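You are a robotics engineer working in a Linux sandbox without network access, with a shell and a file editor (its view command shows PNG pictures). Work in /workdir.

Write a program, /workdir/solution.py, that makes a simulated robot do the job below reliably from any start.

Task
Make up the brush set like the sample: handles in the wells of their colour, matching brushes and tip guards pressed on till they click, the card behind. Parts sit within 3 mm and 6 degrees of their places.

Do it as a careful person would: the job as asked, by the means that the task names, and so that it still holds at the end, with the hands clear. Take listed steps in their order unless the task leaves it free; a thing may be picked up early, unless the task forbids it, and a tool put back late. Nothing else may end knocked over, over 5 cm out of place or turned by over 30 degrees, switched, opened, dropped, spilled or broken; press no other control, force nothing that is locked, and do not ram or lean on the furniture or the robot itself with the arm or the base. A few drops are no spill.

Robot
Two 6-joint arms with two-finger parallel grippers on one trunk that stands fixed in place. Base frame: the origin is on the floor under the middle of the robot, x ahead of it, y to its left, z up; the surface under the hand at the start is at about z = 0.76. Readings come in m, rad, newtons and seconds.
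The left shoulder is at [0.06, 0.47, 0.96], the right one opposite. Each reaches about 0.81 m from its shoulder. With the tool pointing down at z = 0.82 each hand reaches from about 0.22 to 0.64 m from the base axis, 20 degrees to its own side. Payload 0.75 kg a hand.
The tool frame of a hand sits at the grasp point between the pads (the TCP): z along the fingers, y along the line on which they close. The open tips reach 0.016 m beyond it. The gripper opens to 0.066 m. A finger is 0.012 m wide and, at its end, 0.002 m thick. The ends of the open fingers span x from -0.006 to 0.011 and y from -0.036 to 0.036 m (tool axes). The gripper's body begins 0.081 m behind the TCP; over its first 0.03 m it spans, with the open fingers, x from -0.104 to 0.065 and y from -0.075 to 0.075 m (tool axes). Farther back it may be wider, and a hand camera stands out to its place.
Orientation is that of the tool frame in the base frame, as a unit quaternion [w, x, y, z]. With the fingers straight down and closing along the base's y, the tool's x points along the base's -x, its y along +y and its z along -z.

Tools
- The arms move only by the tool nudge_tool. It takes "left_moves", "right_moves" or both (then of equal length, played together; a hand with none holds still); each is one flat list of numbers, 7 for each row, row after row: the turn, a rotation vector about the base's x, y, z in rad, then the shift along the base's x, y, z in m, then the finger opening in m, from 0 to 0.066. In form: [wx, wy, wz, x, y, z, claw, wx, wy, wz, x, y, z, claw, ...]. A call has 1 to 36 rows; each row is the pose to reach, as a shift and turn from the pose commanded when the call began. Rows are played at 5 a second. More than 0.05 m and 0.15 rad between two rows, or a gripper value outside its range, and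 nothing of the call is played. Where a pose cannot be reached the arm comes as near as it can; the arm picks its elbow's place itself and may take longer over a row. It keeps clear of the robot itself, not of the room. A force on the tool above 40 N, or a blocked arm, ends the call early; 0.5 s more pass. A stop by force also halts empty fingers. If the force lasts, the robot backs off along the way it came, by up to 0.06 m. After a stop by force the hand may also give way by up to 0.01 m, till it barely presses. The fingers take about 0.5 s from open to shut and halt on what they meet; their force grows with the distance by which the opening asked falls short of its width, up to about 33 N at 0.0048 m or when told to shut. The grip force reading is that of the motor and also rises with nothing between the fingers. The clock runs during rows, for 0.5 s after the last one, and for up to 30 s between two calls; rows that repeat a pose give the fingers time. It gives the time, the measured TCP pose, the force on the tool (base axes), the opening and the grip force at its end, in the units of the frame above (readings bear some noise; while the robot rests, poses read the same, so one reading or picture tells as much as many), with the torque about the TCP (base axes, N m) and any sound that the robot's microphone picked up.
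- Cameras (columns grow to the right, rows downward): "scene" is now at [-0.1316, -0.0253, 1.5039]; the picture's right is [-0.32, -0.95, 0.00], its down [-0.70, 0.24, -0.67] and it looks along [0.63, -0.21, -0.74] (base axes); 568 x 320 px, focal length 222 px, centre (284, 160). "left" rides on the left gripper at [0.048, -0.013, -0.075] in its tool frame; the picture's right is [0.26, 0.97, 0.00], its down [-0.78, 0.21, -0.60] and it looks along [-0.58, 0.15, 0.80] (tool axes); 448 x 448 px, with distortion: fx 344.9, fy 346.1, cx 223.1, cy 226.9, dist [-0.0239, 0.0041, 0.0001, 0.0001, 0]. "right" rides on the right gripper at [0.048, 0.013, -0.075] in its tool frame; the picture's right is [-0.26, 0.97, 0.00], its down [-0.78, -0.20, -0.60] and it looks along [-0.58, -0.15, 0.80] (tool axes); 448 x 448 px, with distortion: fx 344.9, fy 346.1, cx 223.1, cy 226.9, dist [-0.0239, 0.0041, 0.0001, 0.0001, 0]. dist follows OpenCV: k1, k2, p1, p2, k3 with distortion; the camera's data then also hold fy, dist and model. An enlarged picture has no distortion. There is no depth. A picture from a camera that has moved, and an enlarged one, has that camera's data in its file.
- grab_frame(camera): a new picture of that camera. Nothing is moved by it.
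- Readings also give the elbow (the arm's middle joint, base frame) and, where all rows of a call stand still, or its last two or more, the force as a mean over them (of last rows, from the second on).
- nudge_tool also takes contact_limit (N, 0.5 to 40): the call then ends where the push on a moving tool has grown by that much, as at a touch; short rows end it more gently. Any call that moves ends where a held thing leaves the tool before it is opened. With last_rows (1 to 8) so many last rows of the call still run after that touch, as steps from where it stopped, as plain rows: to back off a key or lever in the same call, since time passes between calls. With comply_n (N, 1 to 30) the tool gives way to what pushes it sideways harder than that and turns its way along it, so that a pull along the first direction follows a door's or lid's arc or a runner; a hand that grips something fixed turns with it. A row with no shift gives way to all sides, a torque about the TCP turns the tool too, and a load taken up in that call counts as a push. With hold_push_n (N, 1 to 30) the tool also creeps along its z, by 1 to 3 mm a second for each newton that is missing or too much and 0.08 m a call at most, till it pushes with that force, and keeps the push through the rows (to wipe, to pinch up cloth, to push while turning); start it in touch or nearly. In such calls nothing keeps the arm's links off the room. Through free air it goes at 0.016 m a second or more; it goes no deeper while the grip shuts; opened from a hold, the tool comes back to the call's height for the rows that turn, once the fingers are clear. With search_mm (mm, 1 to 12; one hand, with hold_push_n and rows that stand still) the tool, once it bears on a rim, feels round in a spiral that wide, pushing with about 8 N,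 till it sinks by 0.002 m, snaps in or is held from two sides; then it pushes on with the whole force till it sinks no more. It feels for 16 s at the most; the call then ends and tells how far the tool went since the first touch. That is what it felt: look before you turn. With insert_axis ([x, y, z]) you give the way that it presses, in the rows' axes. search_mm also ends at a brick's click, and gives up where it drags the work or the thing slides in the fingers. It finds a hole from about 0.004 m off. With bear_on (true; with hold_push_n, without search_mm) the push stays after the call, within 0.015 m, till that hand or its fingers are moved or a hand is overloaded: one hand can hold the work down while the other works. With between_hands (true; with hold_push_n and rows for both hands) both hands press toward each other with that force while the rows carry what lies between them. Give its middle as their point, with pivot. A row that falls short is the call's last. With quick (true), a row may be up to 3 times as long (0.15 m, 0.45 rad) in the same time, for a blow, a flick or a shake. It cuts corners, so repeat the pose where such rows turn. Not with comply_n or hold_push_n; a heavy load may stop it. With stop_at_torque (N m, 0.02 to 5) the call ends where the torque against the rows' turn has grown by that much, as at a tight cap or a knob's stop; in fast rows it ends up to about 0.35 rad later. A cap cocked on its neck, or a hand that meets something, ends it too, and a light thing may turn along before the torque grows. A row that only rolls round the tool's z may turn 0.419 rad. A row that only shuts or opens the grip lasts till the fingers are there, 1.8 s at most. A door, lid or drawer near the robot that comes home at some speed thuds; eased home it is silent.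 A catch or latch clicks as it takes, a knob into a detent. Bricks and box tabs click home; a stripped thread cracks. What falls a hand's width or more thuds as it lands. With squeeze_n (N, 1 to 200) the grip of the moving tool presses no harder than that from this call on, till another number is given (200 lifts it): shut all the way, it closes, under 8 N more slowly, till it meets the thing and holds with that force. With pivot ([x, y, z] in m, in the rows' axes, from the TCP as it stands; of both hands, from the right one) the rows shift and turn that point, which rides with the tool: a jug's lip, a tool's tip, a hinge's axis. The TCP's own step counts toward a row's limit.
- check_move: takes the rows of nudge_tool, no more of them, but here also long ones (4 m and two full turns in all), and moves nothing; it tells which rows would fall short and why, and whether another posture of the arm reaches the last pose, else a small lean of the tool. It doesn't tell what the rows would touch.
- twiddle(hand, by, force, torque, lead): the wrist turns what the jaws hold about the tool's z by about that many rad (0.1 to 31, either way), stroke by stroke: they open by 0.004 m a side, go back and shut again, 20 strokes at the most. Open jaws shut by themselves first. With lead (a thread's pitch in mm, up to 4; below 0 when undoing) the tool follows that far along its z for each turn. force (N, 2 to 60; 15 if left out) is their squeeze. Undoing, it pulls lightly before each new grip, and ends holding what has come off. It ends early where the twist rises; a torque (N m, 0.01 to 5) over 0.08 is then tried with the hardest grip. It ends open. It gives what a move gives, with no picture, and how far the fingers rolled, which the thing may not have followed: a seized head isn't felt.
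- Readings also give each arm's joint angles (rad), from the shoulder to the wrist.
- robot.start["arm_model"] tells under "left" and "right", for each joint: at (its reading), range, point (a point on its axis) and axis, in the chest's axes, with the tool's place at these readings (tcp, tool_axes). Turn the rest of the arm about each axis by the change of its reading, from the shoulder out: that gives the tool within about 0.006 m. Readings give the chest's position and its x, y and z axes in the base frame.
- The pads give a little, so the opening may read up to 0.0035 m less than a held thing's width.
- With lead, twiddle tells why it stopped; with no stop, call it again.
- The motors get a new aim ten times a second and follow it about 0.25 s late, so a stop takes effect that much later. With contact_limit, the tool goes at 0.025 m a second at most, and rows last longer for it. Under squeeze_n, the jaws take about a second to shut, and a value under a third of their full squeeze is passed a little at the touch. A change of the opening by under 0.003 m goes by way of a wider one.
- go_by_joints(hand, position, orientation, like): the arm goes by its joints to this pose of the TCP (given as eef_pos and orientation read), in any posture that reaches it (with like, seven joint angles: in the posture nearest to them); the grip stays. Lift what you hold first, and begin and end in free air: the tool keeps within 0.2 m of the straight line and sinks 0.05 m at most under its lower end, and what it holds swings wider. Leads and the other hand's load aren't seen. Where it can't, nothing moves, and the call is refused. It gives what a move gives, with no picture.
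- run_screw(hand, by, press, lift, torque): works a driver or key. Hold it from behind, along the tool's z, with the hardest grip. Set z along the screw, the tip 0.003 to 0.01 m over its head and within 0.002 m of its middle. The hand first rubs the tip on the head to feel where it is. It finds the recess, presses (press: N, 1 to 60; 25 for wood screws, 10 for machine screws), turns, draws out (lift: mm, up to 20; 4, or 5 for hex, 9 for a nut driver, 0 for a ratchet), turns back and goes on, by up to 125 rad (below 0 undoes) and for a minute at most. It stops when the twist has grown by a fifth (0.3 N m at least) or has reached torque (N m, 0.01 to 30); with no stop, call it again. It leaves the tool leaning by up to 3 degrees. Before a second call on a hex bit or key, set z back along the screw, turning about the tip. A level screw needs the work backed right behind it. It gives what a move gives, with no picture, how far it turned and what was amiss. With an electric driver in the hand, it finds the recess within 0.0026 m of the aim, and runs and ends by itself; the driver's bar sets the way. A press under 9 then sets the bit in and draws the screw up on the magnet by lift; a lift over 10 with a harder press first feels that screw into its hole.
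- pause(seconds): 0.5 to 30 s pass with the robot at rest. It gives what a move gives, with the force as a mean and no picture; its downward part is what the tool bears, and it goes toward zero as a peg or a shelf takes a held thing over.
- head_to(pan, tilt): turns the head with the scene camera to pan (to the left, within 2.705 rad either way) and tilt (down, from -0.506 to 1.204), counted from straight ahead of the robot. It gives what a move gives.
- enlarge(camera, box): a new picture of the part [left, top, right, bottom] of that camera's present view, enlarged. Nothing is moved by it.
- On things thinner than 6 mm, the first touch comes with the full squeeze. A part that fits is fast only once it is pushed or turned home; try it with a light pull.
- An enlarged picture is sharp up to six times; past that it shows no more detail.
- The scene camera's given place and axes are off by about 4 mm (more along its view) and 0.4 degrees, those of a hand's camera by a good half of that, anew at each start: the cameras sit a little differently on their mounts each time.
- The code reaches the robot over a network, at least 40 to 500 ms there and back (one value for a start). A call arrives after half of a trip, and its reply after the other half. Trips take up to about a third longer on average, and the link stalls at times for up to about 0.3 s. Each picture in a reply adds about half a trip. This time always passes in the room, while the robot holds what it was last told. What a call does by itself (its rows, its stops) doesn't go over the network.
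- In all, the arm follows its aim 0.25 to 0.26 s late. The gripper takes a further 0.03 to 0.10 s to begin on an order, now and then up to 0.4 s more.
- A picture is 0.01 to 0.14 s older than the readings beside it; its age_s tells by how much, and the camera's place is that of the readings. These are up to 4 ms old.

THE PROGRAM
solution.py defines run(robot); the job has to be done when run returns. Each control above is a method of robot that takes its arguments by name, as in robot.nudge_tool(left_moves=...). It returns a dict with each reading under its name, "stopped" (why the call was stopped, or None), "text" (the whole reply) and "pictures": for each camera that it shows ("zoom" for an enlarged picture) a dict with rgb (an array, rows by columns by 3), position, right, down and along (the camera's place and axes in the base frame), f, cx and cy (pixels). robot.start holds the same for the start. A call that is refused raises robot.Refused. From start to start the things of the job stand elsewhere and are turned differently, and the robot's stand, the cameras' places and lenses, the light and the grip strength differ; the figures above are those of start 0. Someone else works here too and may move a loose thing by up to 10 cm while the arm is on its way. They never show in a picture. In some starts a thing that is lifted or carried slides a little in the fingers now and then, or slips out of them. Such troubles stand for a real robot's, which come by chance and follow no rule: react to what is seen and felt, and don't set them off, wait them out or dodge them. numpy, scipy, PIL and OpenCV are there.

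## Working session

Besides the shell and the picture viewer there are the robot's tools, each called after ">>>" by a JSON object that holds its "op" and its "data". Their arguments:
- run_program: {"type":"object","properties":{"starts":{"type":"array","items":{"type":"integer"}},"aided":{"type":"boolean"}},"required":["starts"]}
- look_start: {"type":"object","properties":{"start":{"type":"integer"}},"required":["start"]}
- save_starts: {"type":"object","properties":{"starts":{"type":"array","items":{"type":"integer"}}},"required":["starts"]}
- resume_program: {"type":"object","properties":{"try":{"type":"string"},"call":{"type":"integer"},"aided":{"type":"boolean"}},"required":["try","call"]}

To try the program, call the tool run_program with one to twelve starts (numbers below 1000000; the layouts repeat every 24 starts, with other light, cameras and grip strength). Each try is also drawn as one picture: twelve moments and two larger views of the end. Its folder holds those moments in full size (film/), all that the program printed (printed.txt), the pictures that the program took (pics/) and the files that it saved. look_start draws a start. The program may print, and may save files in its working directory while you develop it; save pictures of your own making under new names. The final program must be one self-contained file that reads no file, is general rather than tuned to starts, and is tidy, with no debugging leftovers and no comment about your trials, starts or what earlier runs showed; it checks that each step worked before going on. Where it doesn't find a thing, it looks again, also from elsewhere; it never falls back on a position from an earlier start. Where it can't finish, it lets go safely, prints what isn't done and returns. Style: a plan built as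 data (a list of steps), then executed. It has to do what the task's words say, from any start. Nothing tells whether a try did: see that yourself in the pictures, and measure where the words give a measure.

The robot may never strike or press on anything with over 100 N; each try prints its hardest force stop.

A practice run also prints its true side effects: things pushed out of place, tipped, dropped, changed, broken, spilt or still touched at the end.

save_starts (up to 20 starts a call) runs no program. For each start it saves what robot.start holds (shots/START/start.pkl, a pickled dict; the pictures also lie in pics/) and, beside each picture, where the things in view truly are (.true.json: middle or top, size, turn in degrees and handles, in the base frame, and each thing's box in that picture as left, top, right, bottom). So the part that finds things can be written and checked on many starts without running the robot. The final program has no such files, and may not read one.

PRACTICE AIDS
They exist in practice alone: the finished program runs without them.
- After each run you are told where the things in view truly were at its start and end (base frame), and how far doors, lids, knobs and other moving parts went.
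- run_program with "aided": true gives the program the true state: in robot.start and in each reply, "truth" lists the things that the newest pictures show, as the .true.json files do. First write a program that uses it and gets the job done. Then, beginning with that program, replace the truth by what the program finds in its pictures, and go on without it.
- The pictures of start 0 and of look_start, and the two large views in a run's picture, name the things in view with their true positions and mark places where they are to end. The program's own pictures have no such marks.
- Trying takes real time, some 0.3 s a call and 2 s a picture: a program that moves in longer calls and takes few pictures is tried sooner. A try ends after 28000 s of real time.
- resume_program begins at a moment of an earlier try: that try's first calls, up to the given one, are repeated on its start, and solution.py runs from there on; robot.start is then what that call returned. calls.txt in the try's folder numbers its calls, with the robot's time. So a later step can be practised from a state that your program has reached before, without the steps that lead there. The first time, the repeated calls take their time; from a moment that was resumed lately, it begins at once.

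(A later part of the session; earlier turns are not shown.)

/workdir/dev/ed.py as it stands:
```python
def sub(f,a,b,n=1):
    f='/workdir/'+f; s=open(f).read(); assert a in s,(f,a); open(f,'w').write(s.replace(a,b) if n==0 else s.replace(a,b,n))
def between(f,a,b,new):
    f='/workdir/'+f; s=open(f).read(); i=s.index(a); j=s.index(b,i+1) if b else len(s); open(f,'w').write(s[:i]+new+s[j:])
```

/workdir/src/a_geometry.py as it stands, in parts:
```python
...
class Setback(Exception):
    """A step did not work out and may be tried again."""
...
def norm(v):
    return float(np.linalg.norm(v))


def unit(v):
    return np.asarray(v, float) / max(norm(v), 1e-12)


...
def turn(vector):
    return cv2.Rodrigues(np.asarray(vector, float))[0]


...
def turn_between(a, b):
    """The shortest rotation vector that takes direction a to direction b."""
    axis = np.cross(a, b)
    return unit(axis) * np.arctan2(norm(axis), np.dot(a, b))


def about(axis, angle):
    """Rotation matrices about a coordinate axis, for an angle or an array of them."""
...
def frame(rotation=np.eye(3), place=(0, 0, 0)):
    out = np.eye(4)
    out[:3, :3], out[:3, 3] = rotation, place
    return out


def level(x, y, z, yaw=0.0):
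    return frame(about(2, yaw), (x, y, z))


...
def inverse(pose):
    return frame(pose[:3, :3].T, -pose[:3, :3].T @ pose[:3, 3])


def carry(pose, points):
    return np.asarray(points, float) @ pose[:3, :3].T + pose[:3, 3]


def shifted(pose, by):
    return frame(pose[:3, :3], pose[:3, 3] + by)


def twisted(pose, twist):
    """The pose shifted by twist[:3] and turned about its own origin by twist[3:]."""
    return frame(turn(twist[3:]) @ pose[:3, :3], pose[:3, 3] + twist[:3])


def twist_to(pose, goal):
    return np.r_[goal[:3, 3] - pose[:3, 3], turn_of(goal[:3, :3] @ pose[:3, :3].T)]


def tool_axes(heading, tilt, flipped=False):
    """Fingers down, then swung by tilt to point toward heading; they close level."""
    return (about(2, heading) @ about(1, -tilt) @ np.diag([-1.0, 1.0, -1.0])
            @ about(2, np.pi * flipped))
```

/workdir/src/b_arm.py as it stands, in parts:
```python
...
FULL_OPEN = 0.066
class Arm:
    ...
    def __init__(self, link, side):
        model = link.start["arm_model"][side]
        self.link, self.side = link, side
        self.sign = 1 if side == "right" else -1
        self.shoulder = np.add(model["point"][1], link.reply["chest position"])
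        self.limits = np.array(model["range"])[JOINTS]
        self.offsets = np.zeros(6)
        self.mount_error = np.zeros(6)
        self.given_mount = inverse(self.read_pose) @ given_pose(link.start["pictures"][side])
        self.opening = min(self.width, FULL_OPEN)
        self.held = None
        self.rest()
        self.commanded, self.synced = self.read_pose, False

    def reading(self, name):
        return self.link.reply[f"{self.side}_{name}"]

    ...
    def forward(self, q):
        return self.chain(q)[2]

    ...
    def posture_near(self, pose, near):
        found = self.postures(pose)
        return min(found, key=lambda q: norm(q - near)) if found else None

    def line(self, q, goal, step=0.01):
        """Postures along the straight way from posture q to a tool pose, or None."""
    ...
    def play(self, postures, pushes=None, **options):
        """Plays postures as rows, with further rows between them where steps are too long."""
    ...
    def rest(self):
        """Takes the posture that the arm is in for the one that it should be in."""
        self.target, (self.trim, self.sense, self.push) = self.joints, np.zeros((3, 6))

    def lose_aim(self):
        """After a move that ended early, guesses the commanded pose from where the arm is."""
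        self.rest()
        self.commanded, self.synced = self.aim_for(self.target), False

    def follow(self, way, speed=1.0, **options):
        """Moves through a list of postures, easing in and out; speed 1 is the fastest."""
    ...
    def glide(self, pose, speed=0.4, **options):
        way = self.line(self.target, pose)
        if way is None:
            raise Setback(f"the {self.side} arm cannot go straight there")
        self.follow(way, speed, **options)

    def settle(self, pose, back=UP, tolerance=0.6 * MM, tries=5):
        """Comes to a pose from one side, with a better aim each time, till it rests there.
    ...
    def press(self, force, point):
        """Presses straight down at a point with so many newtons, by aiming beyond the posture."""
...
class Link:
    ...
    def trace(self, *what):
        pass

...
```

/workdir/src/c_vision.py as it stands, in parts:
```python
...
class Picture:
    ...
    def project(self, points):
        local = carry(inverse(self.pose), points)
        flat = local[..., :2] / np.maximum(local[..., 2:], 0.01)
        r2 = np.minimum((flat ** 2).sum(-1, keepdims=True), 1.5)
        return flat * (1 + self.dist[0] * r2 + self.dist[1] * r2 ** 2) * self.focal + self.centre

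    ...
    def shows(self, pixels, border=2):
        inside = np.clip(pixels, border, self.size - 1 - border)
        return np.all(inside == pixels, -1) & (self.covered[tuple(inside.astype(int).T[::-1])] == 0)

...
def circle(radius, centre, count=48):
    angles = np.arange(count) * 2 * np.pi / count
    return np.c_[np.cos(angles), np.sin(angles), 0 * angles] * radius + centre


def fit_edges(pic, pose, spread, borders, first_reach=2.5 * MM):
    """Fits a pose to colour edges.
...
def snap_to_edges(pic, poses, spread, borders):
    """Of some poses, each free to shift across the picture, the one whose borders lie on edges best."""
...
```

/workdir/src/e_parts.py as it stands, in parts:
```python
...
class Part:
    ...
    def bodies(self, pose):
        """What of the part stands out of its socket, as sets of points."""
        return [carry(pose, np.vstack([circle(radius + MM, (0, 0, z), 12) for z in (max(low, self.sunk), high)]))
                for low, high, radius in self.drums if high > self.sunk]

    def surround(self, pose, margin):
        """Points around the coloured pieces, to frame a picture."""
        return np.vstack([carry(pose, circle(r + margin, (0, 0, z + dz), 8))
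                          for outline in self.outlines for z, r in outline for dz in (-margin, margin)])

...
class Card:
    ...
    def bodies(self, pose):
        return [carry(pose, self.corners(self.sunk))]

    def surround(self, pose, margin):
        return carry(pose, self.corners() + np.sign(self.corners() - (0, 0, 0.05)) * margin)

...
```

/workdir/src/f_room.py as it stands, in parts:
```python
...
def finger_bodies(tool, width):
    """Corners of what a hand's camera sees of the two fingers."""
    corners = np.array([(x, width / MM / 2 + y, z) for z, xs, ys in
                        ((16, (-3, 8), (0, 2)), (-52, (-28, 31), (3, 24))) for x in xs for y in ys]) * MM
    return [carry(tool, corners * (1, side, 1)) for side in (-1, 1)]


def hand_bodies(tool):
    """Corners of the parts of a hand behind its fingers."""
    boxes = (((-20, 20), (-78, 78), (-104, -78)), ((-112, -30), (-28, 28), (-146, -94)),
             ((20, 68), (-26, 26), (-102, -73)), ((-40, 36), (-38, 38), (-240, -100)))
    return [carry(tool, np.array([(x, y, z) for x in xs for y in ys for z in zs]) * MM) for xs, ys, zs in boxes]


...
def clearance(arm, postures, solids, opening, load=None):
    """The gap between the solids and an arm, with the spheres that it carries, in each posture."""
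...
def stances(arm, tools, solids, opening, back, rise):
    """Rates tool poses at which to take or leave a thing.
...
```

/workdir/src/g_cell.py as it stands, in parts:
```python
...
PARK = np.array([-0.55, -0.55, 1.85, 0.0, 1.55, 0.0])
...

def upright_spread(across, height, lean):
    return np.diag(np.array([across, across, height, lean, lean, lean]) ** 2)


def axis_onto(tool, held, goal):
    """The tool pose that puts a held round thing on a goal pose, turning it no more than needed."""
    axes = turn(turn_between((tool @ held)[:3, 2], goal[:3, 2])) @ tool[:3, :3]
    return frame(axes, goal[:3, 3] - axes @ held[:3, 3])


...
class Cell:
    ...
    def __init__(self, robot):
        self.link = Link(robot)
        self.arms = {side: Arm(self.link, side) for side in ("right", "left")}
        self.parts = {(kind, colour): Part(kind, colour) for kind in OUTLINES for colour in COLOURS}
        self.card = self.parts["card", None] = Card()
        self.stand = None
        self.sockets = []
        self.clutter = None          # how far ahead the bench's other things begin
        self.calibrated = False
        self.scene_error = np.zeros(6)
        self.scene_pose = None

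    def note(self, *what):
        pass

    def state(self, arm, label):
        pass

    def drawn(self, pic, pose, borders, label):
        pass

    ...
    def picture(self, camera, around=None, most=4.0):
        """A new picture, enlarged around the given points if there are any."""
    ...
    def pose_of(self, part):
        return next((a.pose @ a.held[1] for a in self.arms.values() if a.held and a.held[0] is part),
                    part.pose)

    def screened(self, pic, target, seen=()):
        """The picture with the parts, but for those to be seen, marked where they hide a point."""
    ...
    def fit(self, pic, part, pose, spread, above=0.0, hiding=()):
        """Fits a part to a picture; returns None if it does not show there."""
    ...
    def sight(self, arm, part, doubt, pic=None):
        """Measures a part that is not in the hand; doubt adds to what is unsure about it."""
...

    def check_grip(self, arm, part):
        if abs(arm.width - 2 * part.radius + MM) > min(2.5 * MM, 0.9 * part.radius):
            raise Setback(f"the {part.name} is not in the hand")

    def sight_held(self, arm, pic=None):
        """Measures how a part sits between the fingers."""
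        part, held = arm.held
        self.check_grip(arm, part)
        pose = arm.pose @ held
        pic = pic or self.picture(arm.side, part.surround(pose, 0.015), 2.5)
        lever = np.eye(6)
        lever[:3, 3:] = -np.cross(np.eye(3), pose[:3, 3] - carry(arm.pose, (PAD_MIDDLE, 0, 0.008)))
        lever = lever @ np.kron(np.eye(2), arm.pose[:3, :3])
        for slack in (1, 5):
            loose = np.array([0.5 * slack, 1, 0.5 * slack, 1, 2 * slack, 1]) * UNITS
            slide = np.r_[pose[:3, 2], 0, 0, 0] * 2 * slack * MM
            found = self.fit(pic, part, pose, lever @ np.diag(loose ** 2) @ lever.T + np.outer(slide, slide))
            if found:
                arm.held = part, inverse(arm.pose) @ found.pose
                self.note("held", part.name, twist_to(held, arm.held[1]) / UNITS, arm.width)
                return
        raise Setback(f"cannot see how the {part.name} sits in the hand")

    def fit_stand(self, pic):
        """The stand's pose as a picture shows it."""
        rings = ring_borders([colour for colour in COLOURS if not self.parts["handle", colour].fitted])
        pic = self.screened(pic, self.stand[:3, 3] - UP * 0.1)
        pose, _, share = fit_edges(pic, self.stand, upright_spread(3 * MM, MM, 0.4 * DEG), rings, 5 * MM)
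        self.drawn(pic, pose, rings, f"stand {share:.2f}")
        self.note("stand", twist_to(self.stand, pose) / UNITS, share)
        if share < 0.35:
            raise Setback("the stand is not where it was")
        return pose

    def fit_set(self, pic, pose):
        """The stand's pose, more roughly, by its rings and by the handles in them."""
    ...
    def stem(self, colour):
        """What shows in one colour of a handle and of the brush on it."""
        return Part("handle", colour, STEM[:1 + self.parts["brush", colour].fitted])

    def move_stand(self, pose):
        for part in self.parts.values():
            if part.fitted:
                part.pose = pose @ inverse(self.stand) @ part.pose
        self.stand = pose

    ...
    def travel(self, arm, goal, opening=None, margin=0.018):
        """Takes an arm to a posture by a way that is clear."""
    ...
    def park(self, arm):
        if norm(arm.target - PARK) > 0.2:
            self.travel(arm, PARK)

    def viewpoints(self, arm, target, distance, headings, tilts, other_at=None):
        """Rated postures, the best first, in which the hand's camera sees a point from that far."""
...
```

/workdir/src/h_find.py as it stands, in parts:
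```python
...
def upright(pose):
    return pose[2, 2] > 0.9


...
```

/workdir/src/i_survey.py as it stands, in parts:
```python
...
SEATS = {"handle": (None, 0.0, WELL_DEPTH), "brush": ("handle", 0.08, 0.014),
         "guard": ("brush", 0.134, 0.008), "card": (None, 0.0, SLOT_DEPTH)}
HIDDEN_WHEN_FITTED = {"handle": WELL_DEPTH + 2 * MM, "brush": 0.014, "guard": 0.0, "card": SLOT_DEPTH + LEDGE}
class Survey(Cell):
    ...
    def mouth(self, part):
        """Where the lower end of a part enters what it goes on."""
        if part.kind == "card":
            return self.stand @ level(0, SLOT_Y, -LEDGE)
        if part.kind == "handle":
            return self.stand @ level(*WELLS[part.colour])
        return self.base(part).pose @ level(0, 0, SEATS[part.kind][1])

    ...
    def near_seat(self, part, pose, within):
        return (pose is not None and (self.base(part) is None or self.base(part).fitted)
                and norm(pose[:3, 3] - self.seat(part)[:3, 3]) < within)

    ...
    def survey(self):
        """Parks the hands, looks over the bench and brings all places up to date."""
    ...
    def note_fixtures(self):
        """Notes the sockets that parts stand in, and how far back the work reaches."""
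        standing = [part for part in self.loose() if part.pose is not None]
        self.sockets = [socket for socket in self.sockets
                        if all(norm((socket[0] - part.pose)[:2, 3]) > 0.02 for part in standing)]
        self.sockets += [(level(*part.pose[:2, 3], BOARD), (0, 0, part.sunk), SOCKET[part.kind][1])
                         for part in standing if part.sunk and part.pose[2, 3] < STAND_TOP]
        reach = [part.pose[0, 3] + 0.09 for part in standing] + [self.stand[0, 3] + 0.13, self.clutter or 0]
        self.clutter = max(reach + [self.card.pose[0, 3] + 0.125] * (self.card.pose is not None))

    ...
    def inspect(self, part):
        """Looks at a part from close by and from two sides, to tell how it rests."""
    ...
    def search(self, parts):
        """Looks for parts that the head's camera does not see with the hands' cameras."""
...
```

```bash
cd /workdir; cp src/j_job.py dev/old_j_job.txt; cp src/k_card.py dev/old_k_card.txt; cat > src/j_job.py <<'EOF'
# ---------------------------------------------------------------- handles, brushes and guards

# Grips, the best first: the height on the part, how far beyond the TCP the pads take it, the angle
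# between fingers and axis, and a cost. The last ones, with the very tips, suit a part that lies.
GRIPS = {
    "handle": ((68, 4, 15, 0), (68, 4, 25, 0.2), (68, 4, 5, 0.2), (68, 4, 35, 1), (68, 4, 45, 2.5),
               (66, 9.5, 60, 4), (64, 8.5, 75, 5)),
    "brush": ((28, 7, 60, 0), (28, 7, 52, 0.5), (28, 7, 68, 0.7),
              (26, 10, 62, 1.5), (25, 11.7, 68, 2.5), (25, 11.2, 78, 3.5)),
    "guard": ((11, 10, 30, 0), (11, 10, 20, 0.2), (11, 10, 40, 0.4), (11, 10, 50, 1.5), (11, 10, 65, 3),
              (9, 12.7, 68, 4), (9, 11.7, 82, 5)),
}
ENTRY = {"handle": 0.006, "brush": 0.0055, "guard": 0.004}      # so deep, a part is past the rim
PRESSES = {"handle": (4,), "brush": (5, 9, 13, 17), "guard": (3, 6, 10)}
BEARING_ERROR = 0.35 * MM
HEADINGS = np.arange(-180, 180, 10) * DEG
BACK, RISE = 0.055, 0.035
DETOUR = 4.0          # the cost of setting a part down and taking it anew

Carry = namedtuple("Carry", "cost arm part posture spot")


class Fitter(Survey):

    # -- choosing a way

    def stances_for(self, arm, part, pose, held):
        """Rated postures that have the part, held that way, at a pose, in any turn about its axis."""
        tools = [pose @ level(0, 0, 0, heading) @ inverse(held) for heading in HEADINGS]
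        floor = min(pose[2, 3] if upright(pose) else part.middle(pose)[2] - part.radius, BOARD) - MM
        solids = self.solids(arm, [part, self.near_seat(part, pose, 0.02) and self.base(part)], floor, PARK)
        found = stances(arm, tools, solids, 2 * part.radius + 0.016, BACK, RISE)
        near = arm.target if arm.held else np.array([0, 0, 0, 0, 0.5, 0])
        return sorted(((cost + 0.25 * norm((q - near)[3:]), index, q) for cost, index, q in found),
                      key=lambda stance: stance[0])

    def carry_for(self, arm, part, start, goal, limit):
        """The easiest way for an arm to bring a part from one pose to another, if it costs under limit."""
        best = Carry(limit, None, part, None, None)
        for height, depth, tilt, cost in GRIPS[part.kind]:
            if cost < best.cost and (upright(start) or tilt > 50):
                axes = tool_axes(0, tilt * DEG)
                held = inverse(frame(axes, UP * height * MM - axes @ (PAD_MIDDLE, 0, depth * MM)))
                for taking, _, q in self.stances_for(arm, part, start, held)[:1]:
                    for leaving, _, _ in self.stances_for(arm, part, goal, held)[:1]:
                        if cost + taking + leaving < best.cost:
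                            best = Carry(cost + taking + leaving, arm, part, q, None)
        return best

    def choose(self, parts):
        """The easiest way to fit one of some parts, at once or by way of a bare spot; or None."""
        best = Carry(40.0, None, None, None, None)
        for part in parts:
            for arm in self.arms.values():
                best = min(best, self.carry_for(arm, part, part.pose, self.seat(part), best.cost), key=cost_of)
        for spot in self.spots:
            for part in parts:
                if part.kind != "brush" and best.cost > DETOUR + 2.5 and norm((part.pose[:3, 3] - spot)[:2]) > 0.03:
                    first, second = (min((self.carry_for(arm, part, start, goal, best.cost - DETOUR)
                                          for arm in self.arms.values()), key=cost_of) for start, goal in
                                     ((part.pose, level(*spot)), (level(*spot), self.seat(part))))
                    best = min(best, first._replace(cost=first.cost + second.cost + DETOUR, spot=spot), key=cost_of)
        self.note("plan", best.arm and best.part.name, best.arm and best.arm.side, best.cost, best.posture, best.spot)
        return best if best.arm else None

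    # -- taking and leaving

    def rest_on_floor(self, part):
        """Uses that a loose, upright part stands either on a board or on the table."""
        floor = min((BOARD, TABLE), key=lambda z: abs(z - part.pose[2, 3]))
        if upright(part.pose) and abs(floor - part.pose[2, 3]) < 8 * MM:
            gain = part.spread[:, 2] / (part.spread[2, 2] + (1.5 * MM) ** 2)
            part.pose = twisted(part.pose, gain * (floor - part.pose[2, 3]))
            part.spread = part.spread - np.outer(gain, part.spread[2])

    def grasp(self, arm, part, q):
        tool = arm.forward(q)
        grasp, back = inverse(part.pose) @ tool, -tool[:3, 2]
        self.travel(arm, arm.posture_near(shifted(tool, back * BACK), q), 2 * part.radius + 0.018)
        if self.sight(arm, part, upright_spread(4 * MM, MM, 0.5 * DEG)) < 0.6 and not part.troubles:
            raise Setback(f"the {part.name} does not look as it should")
        self.rest_on_floor(part)
        arm.settle(shifted(part.pose @ grasp, back * 0.014), back, 1.2 * MM, 3)
        self.sight(arm, part, upright_spread(0.5 * MM, 0.5 * MM, 0.2 * DEG))
        arm.glide(part.pose @ grasp, 0.2)
        self.state(arm, "at")
        self.shut_on(arm, part)

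    def shut_on(self, arm, part):
        arm.grip(0)
        self.state(arm, "shut")
        self.check_grip(arm, part)
        arm.held, arm.taken_at, part.sunk = (part, inverse(arm.pose) @ part.pose), arm.target, 0.0

    def lift(self, arm):
        arm.glide(shifted(arm.forward(arm.target), UP * RISE), 0.3)
        self.state(arm, "up")

    def let_go(self, arm, room=0.014, back=BACK):
        part, held = arm.held
        part.pose, part.spread = arm.pose @ held, upright_spread(1.5 * MM, 2 * MM, DEG)
        arm.rest()
        arm.play([arm.target] * 2)
        arm.grip(2 * part.radius + room)
        arm.held = None
        self.back_off(arm, -arm.forward(arm.target)[:3, 2] * back)

    def back_off(self, arm, by):
        """Moves a hand by a shift, or by as much of it as the arm can reach."""
        for share in (1, 0.6, 0.3):
            way = arm.line(arm.target, shifted(arm.forward(arm.target), by * share))
            if way:
                return arm.follow(way, 0.5)

    def set_down(self, arm, spot, q):
        """Stands the held part on a bare spot, where either hand can take it."""
        part = arm.held[0]
        tool = axis_onto(arm.forward(q), arm.held[1], level(*spot))
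        self.travel(arm, arm.posture_near(shifted(tool, UP * 0.025), q))
        self.sight_held(arm)
        for floor in (BOARD, TABLE):
            arm.glide(axis_onto(tool, arm.held[1], level(*spot[:2], floor - 4.5 * MM)), 0.12)
            self.state(arm, "down")
            if (arm.pose @ arm.held[1])[2, 3] > floor - 2.3 * MM:
                break
        self.let_go(arm)
        self.sight(arm, part, 0)

    # -- lining a held part up with its mouth

    def stand_off(self, arm, q, points, seen):
        """A posture near q from which the hand's camera sees some points past what the hand holds."""
        (part, held), tool, eye = arm.held, arm.forward(q), self.eye(arm.side)
        away = unit((tool[:3, 0] - tool[:3, 2]) * [1, 1, 0])
        solids, load, rated = self.solids(arm), self.load(arm), [(1.5, q)]
        for shift in [away * a + tool[:3, 1] * b + UP * c for a in (0, 0.03, 0.06, 0.1)
                      for b in (0, -0.025, 0.025, -0.045, 0.045) for c in (0, 0.04)]:
            further = arm.posture_near(shifted(tool, shift), q)
            if further is not None and clearance(arm, further, solids, arm.width, load) > 8 * MM:
                there = arm.forward(further)
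                eye.pose = there @ arm.mount
                view = self.screened(eye.behind(finger_bodies(there, arm.width) + part.bodies(there @ held)),
                                     points.mean(0), [part, *seen])
                hidden = 1 - view.shows(view.project(points), 10).mean()
                rated.append((hidden + 4 * norm(shift) + 0.3 * norm(further - q), further))
        return min(rated, key=cost_of)[1]

    def sight_mouth(self, arm, doubt):
        """Looks at the held part and at what it goes on, with the same hand's camera."""
        part, pic = arm.held[0], self.picture(arm.side)
        self.sight_held(arm, pic)
        if part.kind == "handle":
            self.move_stand(self.fit_stand(pic))
        else:
            self.sight(arm, self.base(part), upright_spread(doubt, doubt / 3, 0.1 * DEG), pic)

    def bring(self, arm, q):
        """Brings the held part over its mouth, with a look at that on the way."""
        part, tool = arm.held[0], arm.forward(q)

        def hover(gap):
            return reach(arm, axis_onto(tool, arm.held[1], shifted(self.mouth(part), UP * gap)), q)

        if part.kind != "guard":
            rim = (circle(0.02, (0, 0, 0), 12) if part.kind == "handle" else
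                   np.vstack([circle(0.013, (0, 0, z), 6) for z in (-0.03, 0, 0.01)]))
            self.travel(arm, self.stand_off(arm, hover(0.02), carry(self.mouth(part), rim), [self.base(part)]))
            self.sight_mouth(arm, 2 * MM)
        self.travel(arm, hover(0.012))
        if part.kind == "brush":
            self.sight_mouth(arm, 0.4 * MM)
        else:
            self.sight_held(arm)

    def watch_post(self, arm, spread):
        """A posture in which the other hand sees a held part and its base, from a side that tells the most."""
        (part, held), watcher = arm.held, self.other(arm)
        pose, well, eye = arm.pose @ held, self.stand @ level(*WELLS[part.colour]), self.eye(watcher.side)
        own = [p for p in self.parts.values() if p.colour == part.colour and p.fitted] + [part]
        marks = [carry(pose, np.vstack([circle(part.radius, (0, 0, z), 8) for z in (0.002, 0.012)])),
                 carry(well, np.vstack([circle(0.01, (0, 0, z), 8) for z in (0, 0.025, 0.05)]))]
        rated = []
        for cost, q in self.viewpoints(watcher, (pose[:3, 3] + well[:3, 3]) / 2 + UP * 0.01, 0.3,
                                       range(-70, 71, 10), (30, 45, 60)):
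            tool = watcher.forward(q)
            eye.pose = tool @ watcher.mount
            view = eye.behind(finger_bodies(tool, FULL_OPEN) + hand_bodies(arm.pose)
                              + [near_finger(arm, eye.pose[:3, 3])])
            shown = [self.screened(view, m.mean(0), own).shows(view.project(m), 10).mean() for m in marks]
            across = unit(np.cross(UP, pose[:3, 3] - eye.pose[:3, 3]))[:2]
            after = np.linalg.inv(np.linalg.inv(spread) + np.outer(across, across) / BEARING_ERROR ** 2)
            if shown[0] > 0.35 and shown[1] > 0.6:
                rated.append((np.sqrt(np.trace(after)) / MM + 0.1 * cost + 0.03 * norm(q - watcher.target)
                              - 0.3 * sum(shown), q))
        return min(rated, key=cost_of)[1] if rated else None

    def watch(self, arm, bias, spread):
        """Measures with the other hand's camera how far a held part is beside its base's axis.

        Returns the updated bias, which is added to the mouth's place, and its spread.
        """
        (part, held), side = arm.held, self.other(arm).side
        well, loose = level(*WELLS[part.colour]), upright_spread(3 * MM, 2 * MM, 0.7 * DEG)
        if part.kind == "handle":
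            base = self.fit_stand(self.picture(side)) @ well
        else:
            handle = self.parts["handle", part.colour]
            pic = self.picture(side, carry(self.stand @ well, [(0, 0, -0.02), (0, 0, 0.09)]), 4)
            found = self.fit(pic, self.stem(part.colour), handle.pose, loose, handle.sunk)
            if not found:
                raise Setback(f"the {handle.name} is not where it was")
            base = found.pose
        pose = arm.pose @ held
        pic = self.picture(side, part.surround(pose, 0.018), 4)
        eye = pic.pose[:3, 3]
        seen = self.fit(pic, part, pose, loose, 0, [near_finger(arm, eye)])
        if not seen:
            return bias, spread
        across = unit(np.cross(base[:3, 2], base[:3, 3] - eye))
        beside = across @ (seen.pose[:3, 3] - eye)
        surprise = across @ (pose - self.mouth(part))[:3, 3] - across[:2] @ bias - beside
        gain = spread @ across[:2] / (across[:2] @ spread @ across[:2] + BEARING_ERROR ** 2)
        self.note("watch", across[:2] * 10, "beside", beside / MM, "surprise", surprise / MM, (bias + gain * surprise) / MM)
        return bias + gain * surprise, spread - np.outer(gain, across[:2] @ spread)

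    # -- putting it in

    def sunk(self, arm):
        """How far the held part has gone into its mouth."""
        part, held = arm.held
        return (self.mouth(part) - arm.pose @ held)[2, 3]

    def enter(self, arm, over):
        """Lowers the held part by steps; tells whether it goes in rather than bears on the rim."""
        kind = arm.held[0].kind
        for depth in ENTRY[kind] + np.array([0, 3, 6]) * MM:
            arm.glide(over(-depth), 0.1)
            self.state(arm, "enter")
            if self.sunk(arm) > ENTRY[kind]:
                if SEATS[kind][2] - self.sunk(arm) > 3 * MM:
                    arm.glide(over(-SEATS[kind][2]), 0.15)
                    self.state(arm, "down")
                return True
            if self.sunk(arm) < depth - 3.5 * MM and arm.reading("contact_force")[2] > 5:
                break
        return False

    def press_home(self, arm, clicks):
        """Presses the held part down, harder and harder till it clicks."""
        part = arm.held[0]
        for force in PRESSES[part.kind]:
            if self.link.clicks == clicks:
                arm.press(force, self.seat(part)[:3, 3])
                self.state(arm, f"press {force}")
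        arm.press(0, self.seat(part)[:3, 3])

    def insert(self, arm, q):
        part, watcher, tool = arm.held[0], self.other(arm), arm.forward(q)
        bias, spread = np.zeros(2), np.eye(2) * (2.5 * MM if part.kind == "guard" else 0.5 * MM) ** 2

        def over(gap):
            return axis_onto(tool, arm.held[1], shifted(self.mouth(part), np.r_[bias, gap]))

        self.bring(arm, q)
        clicks = self.link.clicks
        for attempt in range(5):
            for _ in range(3):
                post = self.watch_post(arm, spread) if np.trace(spread) > (0.9 * MM) ** 2 else None
                if post is not None:
                    self.travel(watcher, post, FULL_OPEN, 0.03)
                    bias, spread = self.watch(arm, bias, spread)
            arm.settle(over(0.004), UP, 0.8 * MM, 7)
            self.state(arm, "over")
            try:
                if self.enter(arm, over):
                    self.press_home(arm, clicks)
            except Stopped:
                self.check_grip(arm, part)
            if self.sunk(arm) > WELL_DEPTH - 5 * MM if part.kind == "handle" else self.link.clicks > clicks:
                return self.leave_fitted(arm)
            arm.glide(over(0.014), 0.3)
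            self.sight_held(arm)
            spread = spread + np.eye(2) * (0.4 * MM * (attempt + 1)) ** 2
        raise Setback(f"the {part.name} does not go in")

    def leave_fitted(self, arm):
        """Lets a part go in its place and looks whether it stays there."""
        part = arm.held[0]
        part.fitted, part.sunk = True, HIDDEN_WHEN_FITTED[part.kind]
        self.let_go(arm)
        self.sight(arm, part, 0)
        self.note("fitted", part.name, twist_to(self.seat(part), part.pose) / UNITS)
        if not self.near_seat(part, part.pose, 0.008):
            raise Setback(f"the {part.name} did not stay in its place")

    def deliver(self, arm, spot):
        """Brings the held part into its place or, if that is planned or has to be, to a bare spot."""
        part, held = arm.held
        direct = self.stances_for(arm, part, self.seat(part), held)
        if direct and (spot is None and direct[0][0] < 25 or part.kind == "brush"):
            return self.insert(arm, direct[0][2])
        for place in ([] if spot is None else [spot]) + self.spots * (part.kind != "brush"):
            for _, _, q in self.stances_for(arm, part, level(*place), held)[:1]:
                return self.set_down(arm, place, q)
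        raise Setback(f"the {arm.side} hand cannot bring the {part.name} anywhere")

    def fit_next(self, kind):
        """Does the next thing toward having all parts of a kind in their places."""
        arm, spot = self.holder(), None
        if arm is None:
            loose = self.loose([kind])
            known = [part for part in loose if part.pose is not None]
            plan = self.choose([part for part in known if not part.doubtful])
            if plan is None:
                if any(part.doubtful for part in known):
                    return self.inspect(next(part for part in known if part.doubtful))
                if len(known) < len(loose):
                    return self.search([part for part in loose if part.pose is None])
                known[0].troubles += 1
                raise Setback(f"no hand can get at the {known[0].name}")
            arm, spot, self.at_work = plan.arm, plan.spot, plan.part
            self.park(self.other(arm))
            self.grasp(arm, plan.part, plan.posture)
            if kind != "handle" and self.near_seat(plan.part, plan.part.pose, 0.005):
                self.press_home(arm, self.link.clicks)
                return self.leave_fitted(arm)
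            self.lift(arm)
        self.sight_held(arm)
        self.deliver(arm, spot)


EOF
cat > src/k_card.py <<'EOF'
# ---------------------------------------------------------------- the card

# The card is taken near an end, clear of the brushes: at these heights, with these tilts of the fingers.
CARD_GRIP_X = 0.074
CARD_GRIPS = [(0.102, tilt) for tilt in (25, 30, 35, 45, 55)] + [(0.07, tilt) for tilt in (55, 65, 78)]

# Places of the card's lower corner under the hand: mm toward the slot's far end, behind the slot and
# above the ledge; then the degrees by which the far corner is raised.
CARD_WAITING = (0, 20, 22, 0)
CARD_ENTERING = ((5, 6, 12, 5), (5, 6, 2.5, 5),          # just over the ledge
                 (5, -2.5, 2.5, 5),                      # against the step
                 (5, -2, -7, 5))                         # down it into the slot
CARD_SINKING = ((-3.5, 0, -7, 5),                        # against the slot's near end
                (-2, 0, -14, 2.5), (-1.5, 0, -SLOT_DEPTH / MM, 0))
CARD_AIMS = ((0, 0), (-2, -2), (0, 3), (3, -4))          # further tries go a little elsewhere


def flat_in_grip(held):
    """A card's pose in the tool frame, set into the plane between the pads."""
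    normal = np.array([0, np.sign(held[1, 1]), 0])
    grip = carry(inverse(held), (0, 0, 0)) * (1, 0, 1)
    axes = turn(turn_between(held[:3, 1], normal)) @ held[:3, :3]
    return frame(axes, -axes @ grip)


class CardFitter(Fitter):

    def sight_card(self, camera, poses, spread, sides=True, mend=np.eye(4)):
        """The card's pose, near one of some poses, as a camera sees it; mend corrects the camera's place."""
        pic, holder = self.picture(camera, self.card.surround(poses[0], 0.02), 6), self.holder()
        pic.pose = mend @ pic.pose
        pic = self.screened(pic, carry(poses[0], UP * 0.06), [self.card])
        if holder:
            pic = pic.behind(finger_bodies(holder.pose, 0.008) + hand_bodies(holder.pose))
        borders = self.card.borders(sides)
        pose, _, share = fit_edges(pic, snap_to_edges(pic, poses, spread, borders), spread, borders, 1.5 * MM)
        self.drawn(pic, pose, borders, f"card {share:.2f}")
        if share < 0.4:
            raise Setback("the card is not where it should be")
        return pose

    def card_view(self, arm, poses, other_at):
        """A posture in which a hand's camera sees the card's edges in each of some poses."""
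        middle, eye, rated = carry(poses[0], UP * 0.05), self.eye(arm.side), []
        corners = np.array([(-0.085, 0, 0.02), (-0.085, 0, 0.115), (0.085, 0, 0.115), (0.085, 0, 0.02)])
        edges = np.linspace(corners[:-1], corners[1:], 24).transpose(1, 0, 2)
        other = self.other(arm).forward(other_at)
        for cost, q in self.viewpoints(arm, middle, 0.3, range(-70, 71, 10), (15, 30, 45, 60), other_at):
            tool = arm.forward(q)
            eye.pose = tool @ arm.mount
            view = self.screened(eye.behind(finger_bodies(tool, FULL_OPEN) + hand_bodies(other)), middle, [self.card])
            left, top, right = np.min([[view.shows(view.project(carry(pose, edge)), 10).mean() for edge in edges]
                                       for pose in poses], 0)
            facing = abs(unit(middle - eye.pose[:3, 3]) @ poses[0][:3, 1])
            rated.append((0.1 * cost - 2 * top - max(left, right) - 0.5 * min(left, right) - 4 * min(facing, 0.7), q))
        if not rated:
            raise Setback("the card cannot be looked at")
        return min(rated, key=cost_of)[1]

    def card_stances(self, arm, grasp):
        return stances(arm, [self.seat(self.card) @ grasp], self.solids(arm, [self.card], BOARD, PARK), 0.004, RISE, 0.02)

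    def choose_card_grip(self):
        """The arm and the posture with which the card is the easiest to take and to bring to the slot."""
        plans = []
        for arm in self.arms.values():
            solids = self.solids(arm, [self.card], BOARD, PARK)
            for end in (1, -1):
                for height, tilt in CARD_GRIPS:
                    axes = tool_axes(np.pi * (end > 0), tilt * DEG)
                    grasp = frame(axes, (CARD_GRIP_X * end, 0, height) - axes @ (PAD_MIDDLE, 0, 0.007))
                    plans += [(taking + leaving + 0.2 * norm((q - there)[3:]), arm, q)
                              for taking, _, q in stances(arm, [self.card.pose @ grasp], solids, 0.02, 0, 0.04)
                              for leaving, _, there in self.card_stances(arm, grasp)]
        if not plans:
            raise Setback("no hand can bring the card to the slot")
        self.note("plan card", *min(plans, key=cost_of)[::2])
        return min(plans, key=cost_of)[1:]

    def take_card(self, arm, q):
        card = self.card
        grasp = inverse(card.pose) @ arm.forward(q)
        self.park(self.other(arm))
        self.travel(arm, self.card_view(arm, [card.pose], PARK), FULL_OPEN)
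        before = card.pose
        card.pose = self.sight_card(arm.side, [card.pose @ level(0, 0, 0, yaw * DEG) for yaw in (0, -2, 2, -4, 4, -6, 6)],
                                    np.diag((np.array([4, 4, 1, 0.6, 0.6, 1.5]) * UNITS) ** 2))
        self.note("card", card.pose[:3, 3], twist_to(before, card.pose) / UNITS)
        tool = card.pose @ grasp
        self.travel(arm, reach(arm, shifted(tool, UP * (card.HIGH[2] + 0.022 - grasp[2, 3])), q), 0.022)
        arm.settle(shifted(tool, UP * 0.012), UP, 1.2 * MM, 3)
        arm.glide(tool, 0.2)
        self.state(arm, "at")
        self.shut_on(arm, card)
        arm.held = card, flat_in_grip(arm.held[1])
        self.lift(arm)

    def sight_held_card(self, arm, mend, sides):
        """Measures with the other hand's camera how the card sits in the fingers, in which it can swing.

        Gives the heights of its lower corners over the slot's floor.
        """
        card, held = arm.held
        self.check_grip(arm, card)
        pivot = arm.pose @ level(PAD_MIDDLE, 0, 0.01)
        poses = [pivot @ frame(about(1, swing * DEG)) @ inverse(pivot) @ arm.pose @ held
                 for swing in sorted(np.arange(-18, 19, 1.5), key=abs)]
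        swing = np.r_[np.cross(pivot[:3, 1], (poses[0] - pivot)[:3, 3]), pivot[:3, 1]] * 1.5 * DEG
        spread = upright_spread((2.5 if sides else 0.3) * MM, 2 * MM, 0.3 * DEG) + np.outer(swing, swing)
        seen = self.sight_card(self.other(arm).side, poses, spread, sides, mend)
        self.note("card seen", twist_to(inverse(self.stand) @ poses[0], inverse(self.stand) @ seen) / UNITS,
                  "off seat", twist_to(np.eye(4), inverse(self.seat(card)) @ seen) / UNITS)
        arm.held = card, flat_in_grip(inverse(arm.pose) @ seen)
        return self.corner_heights(seen)

    def corner_heights(self, pose):
        return carry(inverse(self.seat(self.card)) @ pose, [(-0.085, 0, 0), (0.085, 0, 0)])[:, 2]

    def slot_card(self, arm):
        """Feels the card's near corner into the slot and to its end, then swings the rest down."""
        card, watcher = self.card, self.other(arm)
        end = np.sign(inverse(arm.held[1])[0, 3])
        corner = np.array([end * 0.085, 0, 0])

        def card_at(place, aim=(0, 0)):
            toward, behind, above = np.add(place[:3], (*aim, 0)) * MM
            return (self.mouth(card) @ frame(about(1, end * place[3] * DEG), corner + (-end * toward, behind, above))
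                    @ level(*-corner))

        def move(places, aim):
            for place in places:
                arm.glide(card_at(place, aim) @ inverse(arm.held[1]), 0.1)
                self.state(arm, f"card {place} {carry(inverse(self.mouth(card)) @ arm.pose @ arm.held[1], corner) - corner}")

        self.check_grip(arm, card)
        found = self.card_stances(arm, inverse(arm.held[1]))
        if not found:
            raise Setback("the card cannot be brought to the slot as it is held")
        near = min(found, key=lambda stance: stance[0] + 0.2 * norm(stance[2] - arm.target))[2]
        waiting = reach(arm, card_at(CARD_WAITING) @ inverse(arm.held[1]), near)
        self.travel(watcher, self.card_view(watcher, [card_at(CARD_WAITING), self.seat(card)], waiting), FULL_OPEN, 0.03)
        mend = self.stand @ inverse(self.fit_set(self.picture(watcher.side), self.stand))
        self.travel(arm, waiting, margin=0.012)
        for aim in CARD_AIMS:
            self.sight_held_card(arm, mend, True)
            move(CARD_ENTERING, aim)
            if carry(inverse(self.mouth(card)) @ arm.pose @ arm.held[1], corner)[2] < -3.5 * MM:
                move(CARD_SINKING, aim)
                if self.sight_held_card(arm, mend, False).max() < SLOT_DEPTH - 8 * MM:
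                    break
            self.back_off(arm, UP * (0.012 - min(0, carry(inverse(self.mouth(card)) @ arm.pose @ arm.held[1], corner)[2])))
            move([CARD_WAITING], (0, 0))
        else:
            raise Setback("the card does not go into the slot")
        move(CARD_SINKING[-1:], (1, 0))
        self.let_go(arm, 0.009, RISE)
        card.pose, card.sunk = self.seat(card), HIDDEN_WHEN_FITTED["card"]
        self.check_card(watcher, mend)

    def check_card(self, arm, mend):
        """Looks whether the card is down in the slot at both ends."""
        seat = self.seat(self.card)
        poses = [seat @ level(0, 0, abs(lean) * 0.085) @ frame(about(1, lean)) for lean in np.array([0, 2, -2, 5, -5]) * DEG]
        heights = self.corner_heights(self.sight_card(arm.side, poses, upright_spread(MM, 3 * MM, DEG), False, mend))
        self.note("card corners", heights / MM)
        if np.abs(heights).max() > 5 * MM:
            raise Setback("the card is not down in the slot")
        self.card.fitted = True

    def fit_card(self):
        self.at_work = self.card
        if self.holder():
            self.slot_card(self.holder())
        elif self.card.pose is None:
            raise Setback("the card is not to be seen")
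        elif self.near_seat(self.card, self.card.pose, 0.01):
            left = self.arms["left"]
            self.travel(left, self.card_view(left, [self.card.pose], PARK), FULL_OPEN, 0.03)
            self.check_card(left, np.eye(4))
        else:
            self.take_card(*self.choose_card_grip())


EOF
cat > src/l_plan.py <<'EOF'
# ---------------------------------------------------------------- the plan

class Job(CardFitter):

    def all_fitted(self, kind):
        return all(part.fitted for part in self.parts.values() if part.kind == kind)

    def recover(self):
        """After a setback: takes stock of what the hands hold and gets them out of harm's way."""
        if self.at_work:
            self.at_work.troubles += 1
        self.at_work = None
        for arm in self.arms.values():
            arm.lose_aim()
            if arm.held and not self.grips(arm, arm.held[0]):
                arm.held[0].pose, arm.held = self.pose_of(arm.held[0]), None
            if not arm.held and arm.opening < arm.width + MM < FULL_OPEN or not arm.held and arm.opening == 0:
                arm.grip(max(arm.width, 0.012) + 0.012)
            if norm(arm.target - PARK) > 0.2:
                self.back_off(arm, (UP if arm.held else -arm.pose[:3, 2]) * RISE)

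    def put_back(self, arm):
        """Lets what a hand holds go where it was taken."""
        tool = arm.forward(arm.taken_at)
        self.travel(arm, reach(arm, shifted(tool, UP * RISE), arm.taken_at))
        try:
            arm.glide(tool, 0.15, contact_limit=12)
        except Stopped:
            pass
        self.let_go(arm)

    def leave_off(self):
        """Ends with empty hands that are clear of the work."""
        for arm in self.arms.values():
            for _ in range(3):
                try:
                    if arm.held:
                        self.put_back(arm)
                    self.park(arm)
                except Setback as trouble:
                    print(trouble)
                    arm.lose_aim()


Step = namedtuple("Step", "task act is_done arguments")

PLAN = [
    Step("learn where the hands truly are", Job.calibrate_arms, lambda job: job.calibrated, ()),
    Step("put the handles into the wells of their colour", Job.fit_next, Job.all_fitted, ("handle",)),
    Step("press the brushes into the handles", Job.fit_next, Job.all_fitted, ("brush",)),
    Step("press the tip guards onto the brushes", Job.fit_next, Job.all_fitted, ("guard",)),
    Step("stand the card in the slot behind them", Job.fit_card, lambda job: job.card.fitted, ()),
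]
MOST_ACTS, MOST_SETBACKS = 80, 16


def steps_left(job):
    return [step for step in PLAN if not step.is_done(job, *step.arguments)]


def run(robot):
    """Works through the plan. After each step and each setback it looks anew at what is left to do."""
    job, step, setbacks, shaken = Job(robot), None, 0, False
    for _ in range(MOST_ACTS):
        try:
            if shaken:
                shaken = False
                job.recover()
            if step not in steps_left(job):
                job.survey()
                if not steps_left(job):
                    break
                step = steps_left(job)[0]
            step.act(job, *step.arguments)
        except Setback as trouble:
            print(trouble)
            step, setbacks, shaken = None, setbacks + 1, True
            if setbacks >= MOST_SETBACKS:
                break
    job.leave_off()
    for step in steps_left(job):
        print("not done:", step.task)
EOF
cd dev; python3 - <<'EOF'
from ed import *
sub('src/g_cell.py',"""    def check_grip(self, arm, part):
        if abs(arm.width - 2 * part.radius + MM) > min(2.5 * MM, 0.9 * part.radius):
""","""    def grips(self, arm, part):
        return abs(arm.width - 2 * part.radius + MM) < min(2.5 * MM, 0.9 * part.radius)

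    def check_grip(self, arm, part):
        if not self.grips(arm, part):
""")
sub('src/g_cell.py',"        self.calibrated = False\n","        self.calibrated = False\n        self.at_work = None          # the part that is being worked on\n")
sub('src/b_arm.py',"        self.held = None\n","        self.held = self.taken_at = None      # (part, its pose in the tool frame), and a posture\n")
sub('src/g_cell.py',"def upright_spread","""def cost_of(option):
    return option[0]


def reach(arm, pose, near):
    q = arm.posture_near(pose, near)
    if q is None:
        raise Setback(f"out of the {arm.side} arm's reach")
    return q


def near_finger(arm, eye):
    return min(finger_bodies(arm.pose, arm.width), key=lambda body: norm(body.mean(0) - eye))


def upright_spread""")
between('src/g_cell.py',"        for slack in (1, 5):","    def fit_stand",'''        pivot = arm.pose @ level(PAD_MIDDLE, 0, 0.008)
        for slack, swings in ((1, [0]), (4, [0, -12, 12]), (4, [-25, 25, -40, 40])):
            loose = np.array([0.5 * slack, 1, 0.5 * slack, 1, 2 * slack, 1]) * UNITS
            fits = []
            for swing in swings:
                swung = pivot @ frame(about(1, swing * DEG)) @ inverse(pivot) @ pose
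                lever = np.eye(6)
                lever[:3, 3:] = -np.cross(np.eye(3), (swung - pivot)[:3, 3])
                lever = lever @ np.kron(np.eye(2), pivot[:3, :3])
                slide = np.r_[swung[:3, 2], 0, 0, 0] * 2 * slack * MM
                fits.append(self.fit(pic, part, swung, lever @ np.diag(loose ** 2) @ lever.T + np.outer(slide, slide)))
            best = max(filter(None, fits + [best]), key=lambda seen: seen.share, default=None)
            if best and best.share > 0.6:
                break
        if not best:
            raise Setback(f"cannot see how the {part.name} sits in the hand")
        arm.held = part, inverse(arm.pose) @ best.pose
        self.note("held", part.name, twist_to(held, arm.held[1]) / UNITS, arm.width, best.share)

''')
between('src/g_cell.py',"        lever = np.eye(6)\n        lever[:3, 3:] = -np.cross(np.eye(3), pose[:3, 3] - carry","        pivot = arm.pose","        best = None\n")
sub('src/i_survey.py',"        reach = [part.pose[0, 3] + 0.09","        depths = [part.pose[0, 3] + 0.09")
sub('src/i_survey.py',"max(reach + [","max(depths + [")
sub('src/j_job.py',"self.travel(arm, arm.posture_near(shifted(tool, UP * 0.025), q))","self.travel(arm, reach(arm, shifted(tool, UP * 0.025), q))")
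EOF
grep -n "def sight_held" -A32 ../src/g_cell.py
```

```text
136:    def sight_held(self, arm, pic=None):
137-        """Measures how a part sits between the fingers."""
138-        part, held = arm.held
139-        self.check_grip(arm, part)
140-        pose = arm.pose @ held
141-        pic = pic or self.picture(arm.side, part.surround(pose, 0.015), 2.5)
142-        best = None
143-        pivot = arm.pose @ level(PAD_MIDDLE, 0, 0.008)
144-        for slack, swings in ((1, [0]), (4, [0, -12, 12]), (4, [-25, 25, -40, 40])):
145-            loose = np.array([0.5 * slack, 1, 0.5 * slack, 1, 2 * slack, 1]) * UNITS
146-            fits = []
147-            for swing in swings:
148-                swung = pivot @ frame(about(1, swing * DEG)) @ inverse(pivot) @ pose
149-                lever = np.eye(6)
150-                lever[:3, 3:] = -np.cross(np.eye(3), (swung - pivot)[:3, 3])
151-                lever = lever @ np.kron(np.eye(2), pivot[:3, :3])
152-                slide = np.r_[swung[:3, 2], 0, 0, 0] * 2 * slack * MM
153-                fits.append(self.fit(pic, part, swung, lever @ np.diag(loose ** 2) @ lever.T + np.outer(slide, slide)))
154-            best = max(filter(None, fits + [best]), key=lambda seen: seen.share, default=None)
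155-            if best and best.share > 0.6:
156-                break
157-        if not best:
158-            raise Setback(f"cannot see how the {part.name} sits in the hand")
159-        arm.held = part, inverse(arm.pose) @ best.pose
160-        self.note("held", part.name, twist_to(held, arm.held[1]) / UNITS, arm.width, best.share)
161-
162-    def fit_stand(self, pic):
163-        """The stand's pose as a picture shows it."""
164-        rings = ring_borders([colour for colour in COLOURS if not self.parts["handle", colour].fitted])
165-        pic = self.screened(pic, self.stand[:3, 3] - UP * 0.1)
166-        pose, _, share = fit_edges(pic, self.stand, upright_spread(3 * MM, MM, 0.4 * DEG), rings, 5 * MM)
167-        self.drawn(pic, pose, rings, f"stand {share:.2f}")
168-        self.note("stand", twist_to(self.stand, pose) / UNITS, share)
```

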